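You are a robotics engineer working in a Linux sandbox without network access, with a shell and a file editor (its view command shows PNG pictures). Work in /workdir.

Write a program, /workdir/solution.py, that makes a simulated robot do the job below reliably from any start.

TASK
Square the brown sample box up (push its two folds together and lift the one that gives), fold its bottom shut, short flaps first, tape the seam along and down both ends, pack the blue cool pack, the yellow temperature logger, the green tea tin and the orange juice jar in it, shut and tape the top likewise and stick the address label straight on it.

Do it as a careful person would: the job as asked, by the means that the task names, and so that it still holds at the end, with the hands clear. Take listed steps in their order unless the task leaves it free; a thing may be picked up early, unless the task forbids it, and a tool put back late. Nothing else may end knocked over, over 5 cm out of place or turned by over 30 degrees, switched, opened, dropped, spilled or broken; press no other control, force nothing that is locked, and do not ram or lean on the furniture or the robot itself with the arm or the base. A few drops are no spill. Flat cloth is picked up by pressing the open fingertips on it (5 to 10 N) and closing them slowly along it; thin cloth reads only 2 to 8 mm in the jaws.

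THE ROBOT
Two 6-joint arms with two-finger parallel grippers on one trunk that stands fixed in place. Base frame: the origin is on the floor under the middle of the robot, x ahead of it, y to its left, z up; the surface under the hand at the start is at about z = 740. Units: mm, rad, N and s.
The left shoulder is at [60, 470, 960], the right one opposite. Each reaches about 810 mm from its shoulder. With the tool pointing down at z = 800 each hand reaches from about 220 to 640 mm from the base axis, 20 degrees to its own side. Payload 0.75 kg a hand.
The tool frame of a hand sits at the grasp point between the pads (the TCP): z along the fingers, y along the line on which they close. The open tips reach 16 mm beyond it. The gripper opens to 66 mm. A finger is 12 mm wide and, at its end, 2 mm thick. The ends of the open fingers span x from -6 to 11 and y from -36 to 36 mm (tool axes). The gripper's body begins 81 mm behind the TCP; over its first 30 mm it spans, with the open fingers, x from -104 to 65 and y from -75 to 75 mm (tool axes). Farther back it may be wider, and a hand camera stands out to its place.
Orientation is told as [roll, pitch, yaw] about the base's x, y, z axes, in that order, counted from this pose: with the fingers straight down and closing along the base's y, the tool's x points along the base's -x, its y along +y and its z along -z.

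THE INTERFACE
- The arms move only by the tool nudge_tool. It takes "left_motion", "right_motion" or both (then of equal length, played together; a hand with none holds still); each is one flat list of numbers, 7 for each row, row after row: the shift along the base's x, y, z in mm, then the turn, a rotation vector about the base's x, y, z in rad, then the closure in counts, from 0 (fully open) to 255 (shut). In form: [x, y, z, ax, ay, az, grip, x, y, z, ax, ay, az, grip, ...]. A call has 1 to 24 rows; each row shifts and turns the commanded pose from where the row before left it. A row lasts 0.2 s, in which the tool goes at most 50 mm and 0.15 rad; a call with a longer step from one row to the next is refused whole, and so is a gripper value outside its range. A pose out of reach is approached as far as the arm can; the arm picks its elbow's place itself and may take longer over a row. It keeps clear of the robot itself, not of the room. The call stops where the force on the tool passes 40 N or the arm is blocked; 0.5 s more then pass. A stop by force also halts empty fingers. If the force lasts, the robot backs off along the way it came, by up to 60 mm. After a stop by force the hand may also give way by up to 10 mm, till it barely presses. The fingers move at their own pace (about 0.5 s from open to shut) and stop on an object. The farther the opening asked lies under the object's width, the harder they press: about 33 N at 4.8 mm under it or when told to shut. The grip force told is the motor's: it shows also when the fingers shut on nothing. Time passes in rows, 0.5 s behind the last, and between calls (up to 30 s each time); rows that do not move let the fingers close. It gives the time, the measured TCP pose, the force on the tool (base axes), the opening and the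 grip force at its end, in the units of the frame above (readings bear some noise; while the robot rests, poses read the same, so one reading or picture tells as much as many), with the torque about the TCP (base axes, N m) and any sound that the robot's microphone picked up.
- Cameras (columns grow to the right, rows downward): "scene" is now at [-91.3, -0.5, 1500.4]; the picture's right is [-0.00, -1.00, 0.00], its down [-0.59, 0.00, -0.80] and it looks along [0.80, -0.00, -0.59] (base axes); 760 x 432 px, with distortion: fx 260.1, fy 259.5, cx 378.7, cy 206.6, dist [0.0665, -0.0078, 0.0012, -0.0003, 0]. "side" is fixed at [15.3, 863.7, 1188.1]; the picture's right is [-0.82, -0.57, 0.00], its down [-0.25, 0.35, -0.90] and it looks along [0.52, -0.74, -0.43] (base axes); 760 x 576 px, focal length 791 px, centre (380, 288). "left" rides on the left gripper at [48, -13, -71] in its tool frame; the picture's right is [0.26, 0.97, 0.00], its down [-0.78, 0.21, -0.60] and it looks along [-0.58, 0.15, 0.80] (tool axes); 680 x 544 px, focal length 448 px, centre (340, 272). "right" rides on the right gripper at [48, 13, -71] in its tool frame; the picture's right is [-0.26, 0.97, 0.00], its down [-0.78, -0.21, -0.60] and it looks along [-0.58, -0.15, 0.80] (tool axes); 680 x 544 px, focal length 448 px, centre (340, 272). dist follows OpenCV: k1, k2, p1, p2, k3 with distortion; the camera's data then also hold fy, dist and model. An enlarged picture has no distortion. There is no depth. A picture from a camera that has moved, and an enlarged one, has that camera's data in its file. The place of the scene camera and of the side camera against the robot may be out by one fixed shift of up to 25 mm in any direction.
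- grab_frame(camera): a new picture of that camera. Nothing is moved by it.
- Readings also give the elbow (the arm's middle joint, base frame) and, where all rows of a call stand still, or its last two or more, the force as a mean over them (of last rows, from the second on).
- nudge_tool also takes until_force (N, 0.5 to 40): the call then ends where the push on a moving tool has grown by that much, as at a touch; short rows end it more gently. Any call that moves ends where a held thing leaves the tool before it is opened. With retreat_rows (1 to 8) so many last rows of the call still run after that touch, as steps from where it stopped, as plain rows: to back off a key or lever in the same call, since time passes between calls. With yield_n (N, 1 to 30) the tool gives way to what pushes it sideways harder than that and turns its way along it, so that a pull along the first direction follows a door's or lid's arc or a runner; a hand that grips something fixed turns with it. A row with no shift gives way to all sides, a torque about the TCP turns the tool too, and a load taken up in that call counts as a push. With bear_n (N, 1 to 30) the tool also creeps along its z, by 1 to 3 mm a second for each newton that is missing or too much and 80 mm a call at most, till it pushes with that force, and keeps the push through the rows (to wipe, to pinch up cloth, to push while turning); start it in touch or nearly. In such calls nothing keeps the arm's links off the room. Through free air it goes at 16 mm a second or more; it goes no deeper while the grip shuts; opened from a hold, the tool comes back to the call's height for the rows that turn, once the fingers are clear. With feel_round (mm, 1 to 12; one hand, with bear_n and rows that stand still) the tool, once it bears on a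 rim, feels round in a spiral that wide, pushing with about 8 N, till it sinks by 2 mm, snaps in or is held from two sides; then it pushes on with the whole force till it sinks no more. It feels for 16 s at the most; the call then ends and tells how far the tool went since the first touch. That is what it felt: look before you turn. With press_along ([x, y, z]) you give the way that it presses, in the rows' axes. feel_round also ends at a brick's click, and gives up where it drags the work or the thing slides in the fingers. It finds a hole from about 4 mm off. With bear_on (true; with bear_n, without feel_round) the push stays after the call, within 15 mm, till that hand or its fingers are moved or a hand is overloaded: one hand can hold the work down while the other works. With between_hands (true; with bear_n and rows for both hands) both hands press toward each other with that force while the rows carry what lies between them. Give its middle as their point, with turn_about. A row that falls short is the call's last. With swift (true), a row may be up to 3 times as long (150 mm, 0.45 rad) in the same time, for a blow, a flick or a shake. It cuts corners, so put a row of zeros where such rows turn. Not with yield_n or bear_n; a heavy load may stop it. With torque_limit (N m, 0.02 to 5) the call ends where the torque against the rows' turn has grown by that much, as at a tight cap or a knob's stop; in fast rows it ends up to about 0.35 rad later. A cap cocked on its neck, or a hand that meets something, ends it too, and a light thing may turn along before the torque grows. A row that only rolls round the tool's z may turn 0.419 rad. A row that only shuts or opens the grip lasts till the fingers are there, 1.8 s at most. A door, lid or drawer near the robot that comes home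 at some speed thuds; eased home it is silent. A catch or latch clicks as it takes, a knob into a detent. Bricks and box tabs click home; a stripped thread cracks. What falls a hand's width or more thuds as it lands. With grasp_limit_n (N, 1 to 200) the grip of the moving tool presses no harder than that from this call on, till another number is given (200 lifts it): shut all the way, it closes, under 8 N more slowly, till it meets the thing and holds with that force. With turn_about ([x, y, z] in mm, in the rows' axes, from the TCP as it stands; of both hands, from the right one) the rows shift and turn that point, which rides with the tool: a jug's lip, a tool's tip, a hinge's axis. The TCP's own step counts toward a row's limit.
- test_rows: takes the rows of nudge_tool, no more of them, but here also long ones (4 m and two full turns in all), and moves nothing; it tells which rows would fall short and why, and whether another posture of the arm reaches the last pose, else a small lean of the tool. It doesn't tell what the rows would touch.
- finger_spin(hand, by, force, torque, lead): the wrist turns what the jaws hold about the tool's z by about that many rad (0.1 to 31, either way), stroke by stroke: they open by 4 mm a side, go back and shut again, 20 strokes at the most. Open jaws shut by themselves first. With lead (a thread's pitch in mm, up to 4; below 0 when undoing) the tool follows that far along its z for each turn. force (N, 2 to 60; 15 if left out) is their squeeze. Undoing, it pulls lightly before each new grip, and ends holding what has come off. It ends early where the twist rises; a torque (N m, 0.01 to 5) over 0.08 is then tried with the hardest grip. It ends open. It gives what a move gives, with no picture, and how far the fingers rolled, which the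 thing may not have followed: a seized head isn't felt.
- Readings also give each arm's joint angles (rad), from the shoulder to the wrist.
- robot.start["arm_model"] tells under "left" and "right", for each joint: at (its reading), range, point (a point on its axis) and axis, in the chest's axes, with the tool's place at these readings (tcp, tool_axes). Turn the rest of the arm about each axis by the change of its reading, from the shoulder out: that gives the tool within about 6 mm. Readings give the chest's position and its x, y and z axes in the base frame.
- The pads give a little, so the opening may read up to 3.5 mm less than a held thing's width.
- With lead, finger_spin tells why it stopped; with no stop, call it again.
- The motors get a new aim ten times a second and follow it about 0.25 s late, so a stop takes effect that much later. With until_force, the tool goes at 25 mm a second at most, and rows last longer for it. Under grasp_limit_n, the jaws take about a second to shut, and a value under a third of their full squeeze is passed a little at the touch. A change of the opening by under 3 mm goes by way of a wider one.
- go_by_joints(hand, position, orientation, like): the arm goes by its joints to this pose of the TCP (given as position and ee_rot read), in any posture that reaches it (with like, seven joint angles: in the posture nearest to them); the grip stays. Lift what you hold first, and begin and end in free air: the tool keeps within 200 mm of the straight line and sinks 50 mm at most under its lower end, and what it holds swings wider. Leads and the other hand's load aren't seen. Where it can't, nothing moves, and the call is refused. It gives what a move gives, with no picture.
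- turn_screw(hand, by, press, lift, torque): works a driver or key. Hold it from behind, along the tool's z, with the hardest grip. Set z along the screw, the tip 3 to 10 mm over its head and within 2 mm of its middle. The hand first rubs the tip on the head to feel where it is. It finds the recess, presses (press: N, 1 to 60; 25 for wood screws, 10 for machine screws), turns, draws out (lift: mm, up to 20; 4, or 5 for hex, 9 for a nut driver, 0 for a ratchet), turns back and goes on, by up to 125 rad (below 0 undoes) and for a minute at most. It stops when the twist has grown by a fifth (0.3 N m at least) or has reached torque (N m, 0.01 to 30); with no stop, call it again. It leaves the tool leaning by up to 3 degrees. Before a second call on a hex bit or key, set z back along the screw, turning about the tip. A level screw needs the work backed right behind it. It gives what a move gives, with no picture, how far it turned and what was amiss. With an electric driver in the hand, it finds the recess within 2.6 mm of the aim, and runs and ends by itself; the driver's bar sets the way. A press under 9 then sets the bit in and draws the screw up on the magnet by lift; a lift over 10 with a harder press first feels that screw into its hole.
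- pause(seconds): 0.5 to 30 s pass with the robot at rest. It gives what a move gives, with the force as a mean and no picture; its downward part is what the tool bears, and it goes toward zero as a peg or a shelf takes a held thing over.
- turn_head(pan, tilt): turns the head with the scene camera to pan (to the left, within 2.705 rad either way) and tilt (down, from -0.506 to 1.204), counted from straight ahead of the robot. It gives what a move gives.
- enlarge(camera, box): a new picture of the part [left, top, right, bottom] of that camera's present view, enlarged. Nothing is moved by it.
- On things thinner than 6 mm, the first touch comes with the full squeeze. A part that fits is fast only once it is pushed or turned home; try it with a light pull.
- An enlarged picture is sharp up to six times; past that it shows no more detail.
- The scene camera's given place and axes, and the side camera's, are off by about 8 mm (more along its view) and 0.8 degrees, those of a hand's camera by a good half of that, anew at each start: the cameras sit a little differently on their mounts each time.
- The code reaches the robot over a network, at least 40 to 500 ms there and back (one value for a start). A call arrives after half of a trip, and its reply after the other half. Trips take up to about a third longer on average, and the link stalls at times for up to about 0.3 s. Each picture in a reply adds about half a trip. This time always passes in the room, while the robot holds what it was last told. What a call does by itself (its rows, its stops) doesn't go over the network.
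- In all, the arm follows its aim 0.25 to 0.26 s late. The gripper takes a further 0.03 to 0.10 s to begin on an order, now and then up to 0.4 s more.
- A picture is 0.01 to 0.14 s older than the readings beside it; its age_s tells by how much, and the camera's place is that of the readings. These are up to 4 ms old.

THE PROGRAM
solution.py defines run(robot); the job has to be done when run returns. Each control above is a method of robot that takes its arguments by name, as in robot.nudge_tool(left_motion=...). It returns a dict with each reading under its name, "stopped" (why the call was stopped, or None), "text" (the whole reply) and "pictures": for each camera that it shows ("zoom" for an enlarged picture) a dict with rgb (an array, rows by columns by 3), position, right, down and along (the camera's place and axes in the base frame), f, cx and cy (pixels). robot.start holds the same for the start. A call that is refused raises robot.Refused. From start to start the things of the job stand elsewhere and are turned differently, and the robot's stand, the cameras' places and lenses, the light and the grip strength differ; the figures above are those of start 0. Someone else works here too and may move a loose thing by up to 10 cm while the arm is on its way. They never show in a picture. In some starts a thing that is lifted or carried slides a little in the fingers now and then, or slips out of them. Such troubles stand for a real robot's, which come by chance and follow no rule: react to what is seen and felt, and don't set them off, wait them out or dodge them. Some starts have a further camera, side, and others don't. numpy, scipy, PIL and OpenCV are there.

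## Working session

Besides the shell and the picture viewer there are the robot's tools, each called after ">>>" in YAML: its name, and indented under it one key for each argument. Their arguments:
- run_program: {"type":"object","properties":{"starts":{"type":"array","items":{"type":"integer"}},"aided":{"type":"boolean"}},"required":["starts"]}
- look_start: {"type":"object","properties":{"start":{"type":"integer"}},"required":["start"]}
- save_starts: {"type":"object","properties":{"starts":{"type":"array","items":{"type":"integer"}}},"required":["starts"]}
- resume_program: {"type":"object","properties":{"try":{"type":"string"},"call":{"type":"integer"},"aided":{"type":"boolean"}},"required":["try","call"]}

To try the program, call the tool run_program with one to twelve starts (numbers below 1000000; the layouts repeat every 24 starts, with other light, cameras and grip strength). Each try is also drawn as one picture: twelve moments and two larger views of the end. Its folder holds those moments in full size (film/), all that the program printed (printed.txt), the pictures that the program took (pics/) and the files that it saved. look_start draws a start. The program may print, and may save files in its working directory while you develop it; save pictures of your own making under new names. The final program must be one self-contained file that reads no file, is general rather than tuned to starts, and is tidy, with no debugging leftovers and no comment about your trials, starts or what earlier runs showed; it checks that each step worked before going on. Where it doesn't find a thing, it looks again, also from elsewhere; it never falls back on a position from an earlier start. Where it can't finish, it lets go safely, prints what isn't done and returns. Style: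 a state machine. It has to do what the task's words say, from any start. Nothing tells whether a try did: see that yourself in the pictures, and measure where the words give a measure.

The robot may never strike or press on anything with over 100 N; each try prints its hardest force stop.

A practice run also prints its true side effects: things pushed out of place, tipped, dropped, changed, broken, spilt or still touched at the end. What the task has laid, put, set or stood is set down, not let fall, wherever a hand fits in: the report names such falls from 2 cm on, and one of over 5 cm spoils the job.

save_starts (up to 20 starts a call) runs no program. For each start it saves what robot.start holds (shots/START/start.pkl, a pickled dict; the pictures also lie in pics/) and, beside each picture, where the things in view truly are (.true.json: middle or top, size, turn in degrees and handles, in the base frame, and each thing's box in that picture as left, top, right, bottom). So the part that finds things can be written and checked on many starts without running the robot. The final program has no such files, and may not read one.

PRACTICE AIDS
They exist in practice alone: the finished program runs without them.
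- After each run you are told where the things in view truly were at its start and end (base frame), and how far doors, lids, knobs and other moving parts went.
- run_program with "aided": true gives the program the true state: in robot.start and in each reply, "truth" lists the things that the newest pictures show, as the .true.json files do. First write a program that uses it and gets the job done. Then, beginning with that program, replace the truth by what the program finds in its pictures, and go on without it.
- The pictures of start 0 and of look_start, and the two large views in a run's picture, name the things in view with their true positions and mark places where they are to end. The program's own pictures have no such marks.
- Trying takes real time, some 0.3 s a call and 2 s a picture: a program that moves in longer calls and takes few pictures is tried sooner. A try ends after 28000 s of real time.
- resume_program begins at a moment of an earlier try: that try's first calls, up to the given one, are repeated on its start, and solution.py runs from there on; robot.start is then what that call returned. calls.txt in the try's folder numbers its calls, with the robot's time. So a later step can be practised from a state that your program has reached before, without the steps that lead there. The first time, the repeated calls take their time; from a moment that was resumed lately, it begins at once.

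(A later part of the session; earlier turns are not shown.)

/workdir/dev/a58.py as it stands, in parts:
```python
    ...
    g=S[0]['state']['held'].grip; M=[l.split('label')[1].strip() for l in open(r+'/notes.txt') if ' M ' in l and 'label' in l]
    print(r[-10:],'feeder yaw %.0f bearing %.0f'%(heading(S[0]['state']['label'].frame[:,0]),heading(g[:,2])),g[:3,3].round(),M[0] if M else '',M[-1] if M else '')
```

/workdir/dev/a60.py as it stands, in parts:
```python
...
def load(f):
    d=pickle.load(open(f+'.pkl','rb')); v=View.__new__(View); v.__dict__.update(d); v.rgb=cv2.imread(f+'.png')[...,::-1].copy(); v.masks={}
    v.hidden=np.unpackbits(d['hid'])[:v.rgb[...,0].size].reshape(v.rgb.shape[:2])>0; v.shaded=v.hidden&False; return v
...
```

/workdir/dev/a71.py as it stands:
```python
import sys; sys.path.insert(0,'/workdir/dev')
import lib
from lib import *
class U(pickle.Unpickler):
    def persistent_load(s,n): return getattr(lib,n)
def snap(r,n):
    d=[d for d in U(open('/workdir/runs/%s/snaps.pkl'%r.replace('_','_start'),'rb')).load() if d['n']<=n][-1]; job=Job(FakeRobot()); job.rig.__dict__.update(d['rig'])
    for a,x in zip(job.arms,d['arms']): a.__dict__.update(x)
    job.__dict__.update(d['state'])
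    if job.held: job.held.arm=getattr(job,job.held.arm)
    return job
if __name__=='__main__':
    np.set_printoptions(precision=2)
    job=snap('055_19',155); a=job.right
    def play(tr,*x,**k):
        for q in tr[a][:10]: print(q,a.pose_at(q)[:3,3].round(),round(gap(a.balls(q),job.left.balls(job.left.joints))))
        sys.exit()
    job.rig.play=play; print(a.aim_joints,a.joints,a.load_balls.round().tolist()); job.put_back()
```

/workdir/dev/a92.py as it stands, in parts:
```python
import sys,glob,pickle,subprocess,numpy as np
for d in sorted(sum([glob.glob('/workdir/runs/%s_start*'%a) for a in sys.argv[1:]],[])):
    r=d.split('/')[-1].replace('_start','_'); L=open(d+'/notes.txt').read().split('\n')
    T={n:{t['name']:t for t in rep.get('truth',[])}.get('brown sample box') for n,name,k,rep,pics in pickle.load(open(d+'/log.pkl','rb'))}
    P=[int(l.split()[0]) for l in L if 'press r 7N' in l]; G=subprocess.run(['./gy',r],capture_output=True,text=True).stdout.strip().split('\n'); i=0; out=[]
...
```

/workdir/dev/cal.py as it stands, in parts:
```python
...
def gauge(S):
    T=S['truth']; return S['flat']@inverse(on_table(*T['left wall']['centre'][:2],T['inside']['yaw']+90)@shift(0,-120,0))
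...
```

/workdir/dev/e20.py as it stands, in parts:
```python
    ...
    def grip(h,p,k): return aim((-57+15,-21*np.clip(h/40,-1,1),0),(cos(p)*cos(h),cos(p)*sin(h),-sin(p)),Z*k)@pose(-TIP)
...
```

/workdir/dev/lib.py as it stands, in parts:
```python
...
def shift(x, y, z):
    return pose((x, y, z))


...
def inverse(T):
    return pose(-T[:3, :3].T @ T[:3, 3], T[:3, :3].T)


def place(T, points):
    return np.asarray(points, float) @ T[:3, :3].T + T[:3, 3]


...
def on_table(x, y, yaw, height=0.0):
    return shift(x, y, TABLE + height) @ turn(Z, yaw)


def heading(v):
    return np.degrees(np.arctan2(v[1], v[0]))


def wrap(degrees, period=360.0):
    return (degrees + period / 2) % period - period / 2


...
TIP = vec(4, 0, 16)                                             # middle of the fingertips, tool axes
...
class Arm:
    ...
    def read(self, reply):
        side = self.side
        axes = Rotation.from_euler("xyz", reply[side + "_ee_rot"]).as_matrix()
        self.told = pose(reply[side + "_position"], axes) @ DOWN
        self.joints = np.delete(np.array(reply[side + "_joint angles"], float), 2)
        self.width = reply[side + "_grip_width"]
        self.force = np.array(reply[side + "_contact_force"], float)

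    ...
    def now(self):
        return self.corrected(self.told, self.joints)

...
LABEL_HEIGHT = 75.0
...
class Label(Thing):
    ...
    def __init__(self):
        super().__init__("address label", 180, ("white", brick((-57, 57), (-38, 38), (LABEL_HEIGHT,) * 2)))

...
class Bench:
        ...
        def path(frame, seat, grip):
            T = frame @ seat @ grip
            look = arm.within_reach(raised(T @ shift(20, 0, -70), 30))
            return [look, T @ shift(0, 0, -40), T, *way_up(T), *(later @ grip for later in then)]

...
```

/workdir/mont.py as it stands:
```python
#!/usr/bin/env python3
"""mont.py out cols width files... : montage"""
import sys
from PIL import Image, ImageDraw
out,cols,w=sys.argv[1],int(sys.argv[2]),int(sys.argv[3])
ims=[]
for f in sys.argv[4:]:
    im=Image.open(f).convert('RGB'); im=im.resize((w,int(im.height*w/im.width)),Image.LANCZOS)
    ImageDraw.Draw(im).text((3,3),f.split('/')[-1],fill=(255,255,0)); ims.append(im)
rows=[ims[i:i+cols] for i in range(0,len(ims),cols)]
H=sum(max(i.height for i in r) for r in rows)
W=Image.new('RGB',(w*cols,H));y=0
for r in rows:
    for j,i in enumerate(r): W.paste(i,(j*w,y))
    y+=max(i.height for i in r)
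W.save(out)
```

```bash
cd /workdir && for r in 066_100 066_98 066_105 066_102; do echo $r; ./lb $r | grep -v "tilt 0 $" | cut -c1-100; done; ./lg 066_100 538 549 | cut -c1-8,105-220; python3 mont.py v/m.png 4 380 runs/066_start100/views/0546_head.png $(ls runs/066_start98/views/050*_head.png | head -3)
```

```text
066_100
540 [ 372 -251   71] yaw 33 tilt 47 | hand [ 368 -233  101] 27.8
541 [ 373 -252   71] yaw 33 tilt 47 | hand [ 368 -233  101] 27.8
542 [ 373 -251   73] yaw 33 tilt 47 | hand [ 369 -233  103] 27.9
543 [130  25  80] yaw 29 tilt 48 | hand [132  44 110] 21.9
545 [ -4 -13  84] yaw 7 tilt 47 | hand [  3   6 113] 2.0
548 [ -5 -16  54] yaw 7 tilt 48 | hand [ 2  4 83] 2.1
549 [ -5 -13  60] yaw 7 tilt 47 | hand [ 1  6 89] 2.1
066_98
498 [ 256 -408   68] yaw -36 tilt 48 | hand [ 259 -395  100] 43.5
500 [ 257 -409   69] yaw -36 tilt 48 | hand [ 259 -396  101] 43.4
501 [138  16  72] yaw 38 tilt 48 | hand [141  31 105] 26.4
503 [-8 -4 83] yaw 13 tilt 47 | hand [  2   8 117] 1.7
506 [ -7 -10  52] yaw 13 tilt 48 | hand [ 2  3 85] 2.2
507 [-6 -6 54] yaw 12 tilt 47 | hand [ 3  5 87] 1.9
508 [-8 -4 55] yaw 13 tilt 48 | hand [ 1  7 89] 2.2
509 [-6 -4 59] yaw 12 tilt 48 | hand [ 3  7 92] 1.8
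510 [-6 -4 58] yaw 12 tilt 48 | hand [ 2  7 92] 2.0
066_105
527 [ 381 -395   69] yaw -9 tilt 48 | hand [ 376 -374  101] -22.1
528 [ 382 -396   69] yaw -9 tilt 49 | hand [ 376 -374  102] -22.1
529 [ 382 -396   70] yaw -9 tilt 49 | hand [ 377 -374  103] -22.0
530 [174 114  97] yaw -40 tilt 45 | hand [178 133 131] 38.5
532 [-12  -8  77] yaw 14 tilt 48 | hand [  3   7 107] 1.7
535 [-13 -11  58] yaw 16 tilt 50 | hand [ 2  5 90] 2.3
536 [-13 -10  59] yaw 15 tilt 49 | hand [ 3  5 90] 2.0
066_102
499 [ 296 -404   67] yaw 43 tilt 48 | hand [ 295 -390  100] 29.9
501 [ 297 -405   68] yaw 43 tilt 48 | hand [ 296 -391  101] 29.9
502 [136   7  72] yaw 35 tilt 47 | hand [141  20 103] 21.3
504 [-7 -7 79] yaw 15 tilt 48 | hand [  2   6 110] 1.9
507 [-6 -7 55] yaw 14 tilt 48 | hand [ 3  6 87] 1.9
508 [-6 -6 56] yaw 15 tilt 48 | hand [ 2  6 88] 2.3
509 [-6 -7 57] yaw 14 tilt 48 | hand [ 2  6 89] 1.6
538 1045| r tip [ 516.2 -488.7  814. ] off [-0.3  0.8 -1. ] r[-0.1 -0.1  0.1] F[-5.4  1.7  2.5] w44 q4 0.99
539 1047| r tip [ 517.9 -485.4  822.9] off [1.4 4.1 7.9] r[-0.1 -1.7  1.3] F[-14.2   0.4  16.9] w0 q4 1.00
540 1051| r tip [ 486.7 -486.1  946.4] off [1.6 0.  0.7] r[-0.2 -0.2 -0.1] F[ 0.6  0.7 -3.6] w0 q4 1.11
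541 1053| r tip [ 487.  -486.2  946.9] off [ 1.9 -0.1  1.2] r[-0.2 -0.2 -0.1] F[ 0.6  1.1 -3.4] w0 q4 1.11
542 1057| r tip [ 487.8 -486.9  948.2] off [ 2.7 -0.8  2.5] r[-0.3 -0.4  0.1] F[ 1.9 -0.5 -2.6] w0 q4 1.11
543 1059| r tip [ 445.5 -119.4  957.7] off [ 4.  -2.1  2.8] r[ 0.3 -0.4 -0. ] F[ 6.   4.  -2.4] w0 q4 0.23
545 1063| r tip [316.2 -61.1 958.4] off [ 0.7 -0.5  2.7] r[ 0.4 -0.3 -0. ] F[ 4.5  4.4 -1.5] w0 q4 -0.61
548 1065| r tip [313.3 -62.  929.1] off [-1.5 -1.5 -6.6] r[-0.5  0.5  0.1] F[-0.1 -1.   1.4] w0 q4 -0.60
549 1066| r tip [314.2 -60.3 934.5] off [-0.6  0.3 -1.1] r[-0.4  0.1  0.1] F[ 0.  -0.3 -3.4] w0 q4 -0.60
```

```bash
cd /workdir && cat > dev/a93.py <<'E'
import sys,glob; sys.path.insert(0,'/workdir/dev')
from a71 import *
for d in sorted(sum([glob.glob('/workdir/runs/%s_start*'%a) for a in sys.argv[1:]],[])):
    r=d.split('/')[-1].replace('_start','_'); L=[l for l in open(d+'/notes.txt') if l.startswith('== lay_label')]
    if not L: continue
    n=int(L[0].split()[4])-2; j=snap(r,n); a=j.right; j0=snap(r,n-1); a0=j0.right
    T={t['name']:t for m,name,k,rep,pics in pickle.load(open(d+'/log.pkl','rb')) if n-6<m<n for t in rep.get('truth',[])}
    t=T['address label']; F=j.gauge@on_table(*t['centre'][:2],t['yaw']+90); I=inverse(F)
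    print(r,'bearing %.0f'%heading((I@a.goal)[:,2]),'goal',place(I@a.goal,TIP),'tip',place(I@a0.now,TIP),place(I@a.now,TIP),'F',a.force,'w',a.width,[l.strip()[-6:] for l in open(d+'/printed.txt') if 'label q' in l])
E
python3 dev/a93.py 065 066
```

```text
065_11 bearing 45 goal [-42.1 -20.2  75. ] tip [-42.4 -20.   73.6] [-40.7 -20.5  75.3] F [-15.3  -4.5  14.4] w 7.9 ['  0.5]']
065_12 bearing 61 goal [-46.4 -21.6  75. ] tip [-46.7 -22.   75.2] [-47.6 -22.9  78. ] F [-9.5 -4.3 16.4] w 3.6 [' -0.4]']
065_14 bearing 91 goal [-47.3 -18.4  75. ] tip [-47.4 -18.6  74.3] [-48.  -16.7  78.2] F [-7.6 -4.3 18. ] w 0.2 ['  0.4]']
065_15 bearing 75 goal [-53.5 -20.6  75. ] tip [-54.3 -19.6  73.9] [-53.2 -17.7  78.3] F [-10.8  -0.8  19.1] w 1.4 ['4 0.2]']
065_16 bearing 60 goal [-49.2 -18.3  75. ] tip [-49.4 -19.   76.1] [-48.9 -17.3  81.2] F [-7.  -1.3 16.8] w 2.5 [' -0.6]']
065_17 bearing 60 goal [-50.8 -23.   75. ] tip [-52.3 -21.3  73.6] [-52.6 -20.2  76.4] F [-6.  -1.5 14.9] w 4.9 ['  0.1]']
065_18 bearing 75 goal [-48.1 -20.7  75. ] tip [-49.3 -19.8  75.6] [-49.6 -17.5  77.1] F [-3.6 -4.7 16.7] w 1.8 ['  0.6]']
065_20 bearing 60 goal [-45.3 -21.1  75. ] tip [-44.4 -21.6  74.6] [-45.2 -20.2  78.7] F [-6.8 -3.9 18.1] w 3.4 [' -0.4]']
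065_22 bearing 60 goal [-41.2 -20.1  75. ] tip [-40.3 -20.7  75.1] [-41.3 -20.3  76.9] F [-4.7 -4.9 13.4] w 4.9 ['  0.2]']
065_23 bearing 61 goal [-42.7 -20.9  75. ] tip [-43.3 -18.9  74.9] [-44.5 -17.1  77.1] F [-5.9  0.3 13. ] w 3.8 ['7 0.6]']
065_8 bearing 45 goal [-41.8 -19.8  75. ] tip [-41.9 -21.   73.7] [-39.4 -21.1  83.3] F [-3.7 -4.5 24.3] w 2.3 [' -0.3]']
066_100 bearing 60 goal [-47.9 -19.7  75. ] tip [-48.2 -19.   74. ] [-46.9 -15.5  82.9] F [-14.2   0.4  16.9] w 0.0 [' -4.7]']
066_101 bearing 45 goal [-44.2 -18.1  75. ] tip [-44.2 -17.9  75.3] [-43.2 -18.8  82. ] F [-6.3 -4.1 18.3] w 2.7 [' -0. ]']
066_102 bearing 59 goal [-48.4 -19.   75. ] tip [-49.  -18.   74.9] [-49.2 -15.8  76.8] F [-5.7 -1.  14.3] w 4.8 ['  0.8]']
066_103 bearing 60 goal [-47.3 -20.2  75. ] tip [-47.2 -20.3  74.7] [-49.1 -21.   75.6] F [-7.4 -6.9 14.6] w 5.0 [' -0.1]']
066_105 bearing 46 goal [-37.5 -21.3  75. ] tip [-38.4 -21.1  75.6] [-35.4 -21.1  84.5] F [-1.6 -0.6 11.3] w 1.3 ['  0.5]']
066_106 bearing 60 goal [-42.8 -21.   75. ] tip [-42.8 -20.6  75.4] [-42.2 -19.4  77.5] F [-5.6 -3.3 16. ] w 3.6 ['  0.7]']
066_109 bearing 45 goal [-41.5 -20.8  75. ] tip [-40.4 -20.   74.7] [-40.2 -21.   81.6] F [-4.5 -4.4 16.7] w 1.7 [' -0.4]']
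066_97 bearing 76 goal [-43.9 -17.9  75. ] tip [-45.4 -16.6  75.8] [-45.3 -15.5  78.1] F [-2.2 -4.4 13.8] w 1.6 ['  0.4]']
066_98 bearing 60 goal [-42.8 -24.   75. ] tip [-43.8 -23.8  74.8] [-44.4 -22.8  77.1] F [-6.  -2.5 14.5] w 3.6 [' -0.6]']
066_99 bearing 75 goal [-43.6 -18.1  75. ] tip [-41.9 -17.5  73.9] [-41.8 -15.9  78.6] F [-2.9 -4.7 17.8] w 1.7 ['  0.1]']
```

```bash
cd /workdir && grep -E "held tape" runs/066_start100/notes.txt | cut -c1-80; ./pk 066 | cut -c1-170; f=""; for s in 100 98 102 97; do n=$(grep -A1 "== lay_label" runs/066_start$s/notes.txt | tail -1 | awk '{printf "%04d",$1}'); f="$f runs/066_start$s/views/${n}_head.png"; done; python3 mont.py v/m.png 2 600 $f
```

```text
  164 held tape gun q 1.00 [ 1.   0.2  0.3 -0.   3.9 -0. ] w 21.5 true off [-1.6
  461 held tape gun q 1.00 [ 8.7 -0.5  0.7 -0.  12.7 -0. ] w 21.9 true off [-1. 
  481 held tape gun q 1.00 [ 0.9 -0.4  0.2 -0.   3.6  0. ] w 21.8 true off [-0.9
066_start100 290:pack(-4,-3,19 y0 t0) 323:logger(-4,-3,41 y0 t0) 347:logger(-9,-2,41 y-3 t0) 347:tin(58,-3,24 y-12 t0) 397:jar(-63,-5,34 y0 t0)
066_start101 278:pack(-6,-1,19 y-1 t0) 303:logger(-6,-0,41 y0 t0) 327:tin(58,-2,24 y-22 t0) 351:logger(-8,1,41 y0 t0) 351:jar(-63,-0,34 y-1 t0)
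066_start102 276:pack(-7,1,19 y0 t0) 311:logger(-5,2,41 y0 t0) 338:logger(-10,5,41 y-2 t0) 338:tin(58,2,24 y5 t0) 382:jar(-62,4,34 y0 t0)
066_start103 482:pack(-8,-3,19 y0 t0) 506:logger(-7,-1,41 y0 t0) 530:tin(56,-0,24 y6 t0) 555:jar(-63,-1,34 y2 t0)
066_start105 289:pack(-6,-1,19 y0 t0) 314:pack(-4,1,19 y0 t0) 314:logger(-6,1,41 y1 t0) 342:logger(-12,4,41 y-4 t0) 342:tin(57,-1,24 y-3 t0) 387:jar(-62,-0,34 y2 t0)
066_start106 284:pack(-9,-3,19 y1 t0) 318:pack(-4,-3,19 y1 t0) 318:logger(-3,-1,41 y0 t0) 345:logger(-8,1,41 y-4 t0) 345:tin(58,-1,24 y8 t0) 370:jar(-63,1,34 y-1 t0)
066_start109 279:pack(-6,-2,19 y1 t0) 304:logger(-4,-2,41 y1 t0) 328:tin(58,-2,24 y6 t0) 357:jar(-63,-3,34 y0 t0)
066_start117 286:pack(-6,-1,19 y0 t0) 313:logger(-9,-0,41 y0 t0) 339:tin(55,-0,24 y-3 t0) 443:logger(-8,-3,41 y1 t0)
066_start96 284:pack(-7,-1,19 y-1 t0) 306:logger(-6,-3,41 y0 t0) 330:logger(-12,-1,41 y-4 t0) 330:tin(59,-1,24 y-45 t0) 380:jar(-63,3,34 y0 t0)
066_start97 291:pack(-5,-2,19 y0 t0) 317:pack(-10,-2,19 y0 t0) 317:logger(-6,-3,41 y1 t0) 340:logger(-11,-2,41 y-1 t0) 340:tin(58,0,24 y-23 t0) 363:jar(-63,-2,34 y1 t0)
066_start98 287:pack(-2,3,19 y0 t0) 310:logger(-2,2,41 y1 t0) 334:logger(-5,4,41 y0 t0) 334:tin(58,0,24 y-3 t0) 382:jar(-63,-0,34 y0 t0)
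066_start99 287:pack(-7,-0,19 y0 t0) 313:logger(-7,-0,41 y0 t0) 337:logger(-11,2,41 y0 t0) 337:tin(58,0,24 y31 t0) 361:jar(-63,-2,34 y1 t0)
```

View /workdir/v/m.png

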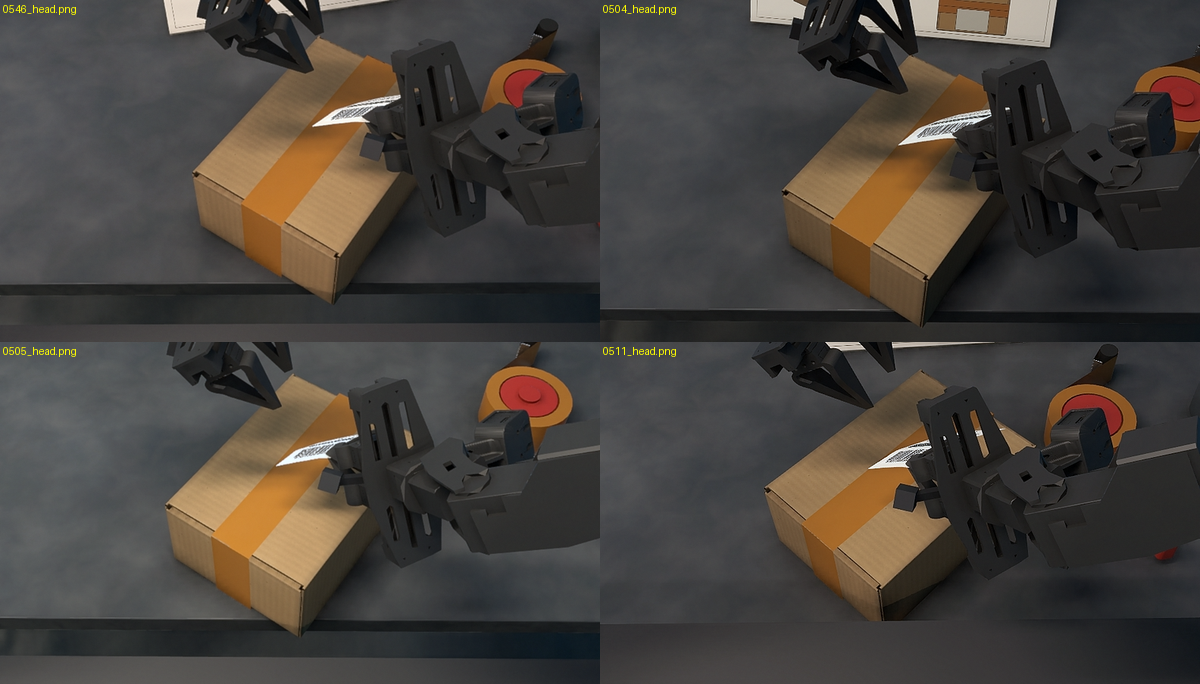

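```bash
cd /workdir && cat > dev/a94.py <<'E'
import sys,glob; sys.path.insert(0,'/workdir/dev')
from a71 import *
R=[]
for d in sorted(sum([glob.glob('/workdir/runs/%s_start*'%a) for a in sys.argv[1:]],[])):
    r=d.split('/')[-1].replace('_start','_'); L=open(d+'/notes.txt').read().split('== lay_label')
    if len(L)<2: continue
    n=int([l for l in L[1].split('\n') if 'press l 10N' in l][0].split()[0])-3; j=snap(r,n); a=j.right
    if not j.held: continue
    T={m:{t['name']:t for t in rep.get('truth',[])} for m,name,k,rep,pics in pickle.load(open(d+'/log.pkl','rb'))}
    t=T[n]['address label']; H=a.now@inverse(j.held.grip)@shift(0,0,LABEL_HEIGHT); G=inverse(H)@j.gauge; e=[x for x in T.values() if 'address label' in x and 'brown sample box' in x][-1]
    R.append((round(heading(j.held.grip[:,2])/15)*15,r,place(G,t['centre']).round(),'hang %.1f'%wrap(t['yaw']+heading(G[:,0]),90),t['tilt'],'hand %.1f'%wrap(heading((inverse(j.box.frame)@H)[:,0]),90),'land %.1f'%wrap(e['address label']['yaw']-e['brown sample box']['yaw'],90),'miss %.1f'%(heading(j.held.grip[:,2])-round(heading(j.held.grip[:,2])/15)*15)))
for x in sorted(R,key=lambda x:x[0]): print(*x)
E
python3 dev/a94.py 056 065 066
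```

```text
Traceback (most recent call last):
  File "/workdir/dev/a94.py", line 7, in <module>
    n=int([l for l in L[1].split('\n') if 'press l 10N' in l][0].split()[0])-3; j=snap(r,n); a=j.right
          ~~~~~~~~~~~~~~~~~~~~~~~~~~~~~~~~~~~~~~~~~~~~~~~~~~~^^^
IndexError: list index out of range
```

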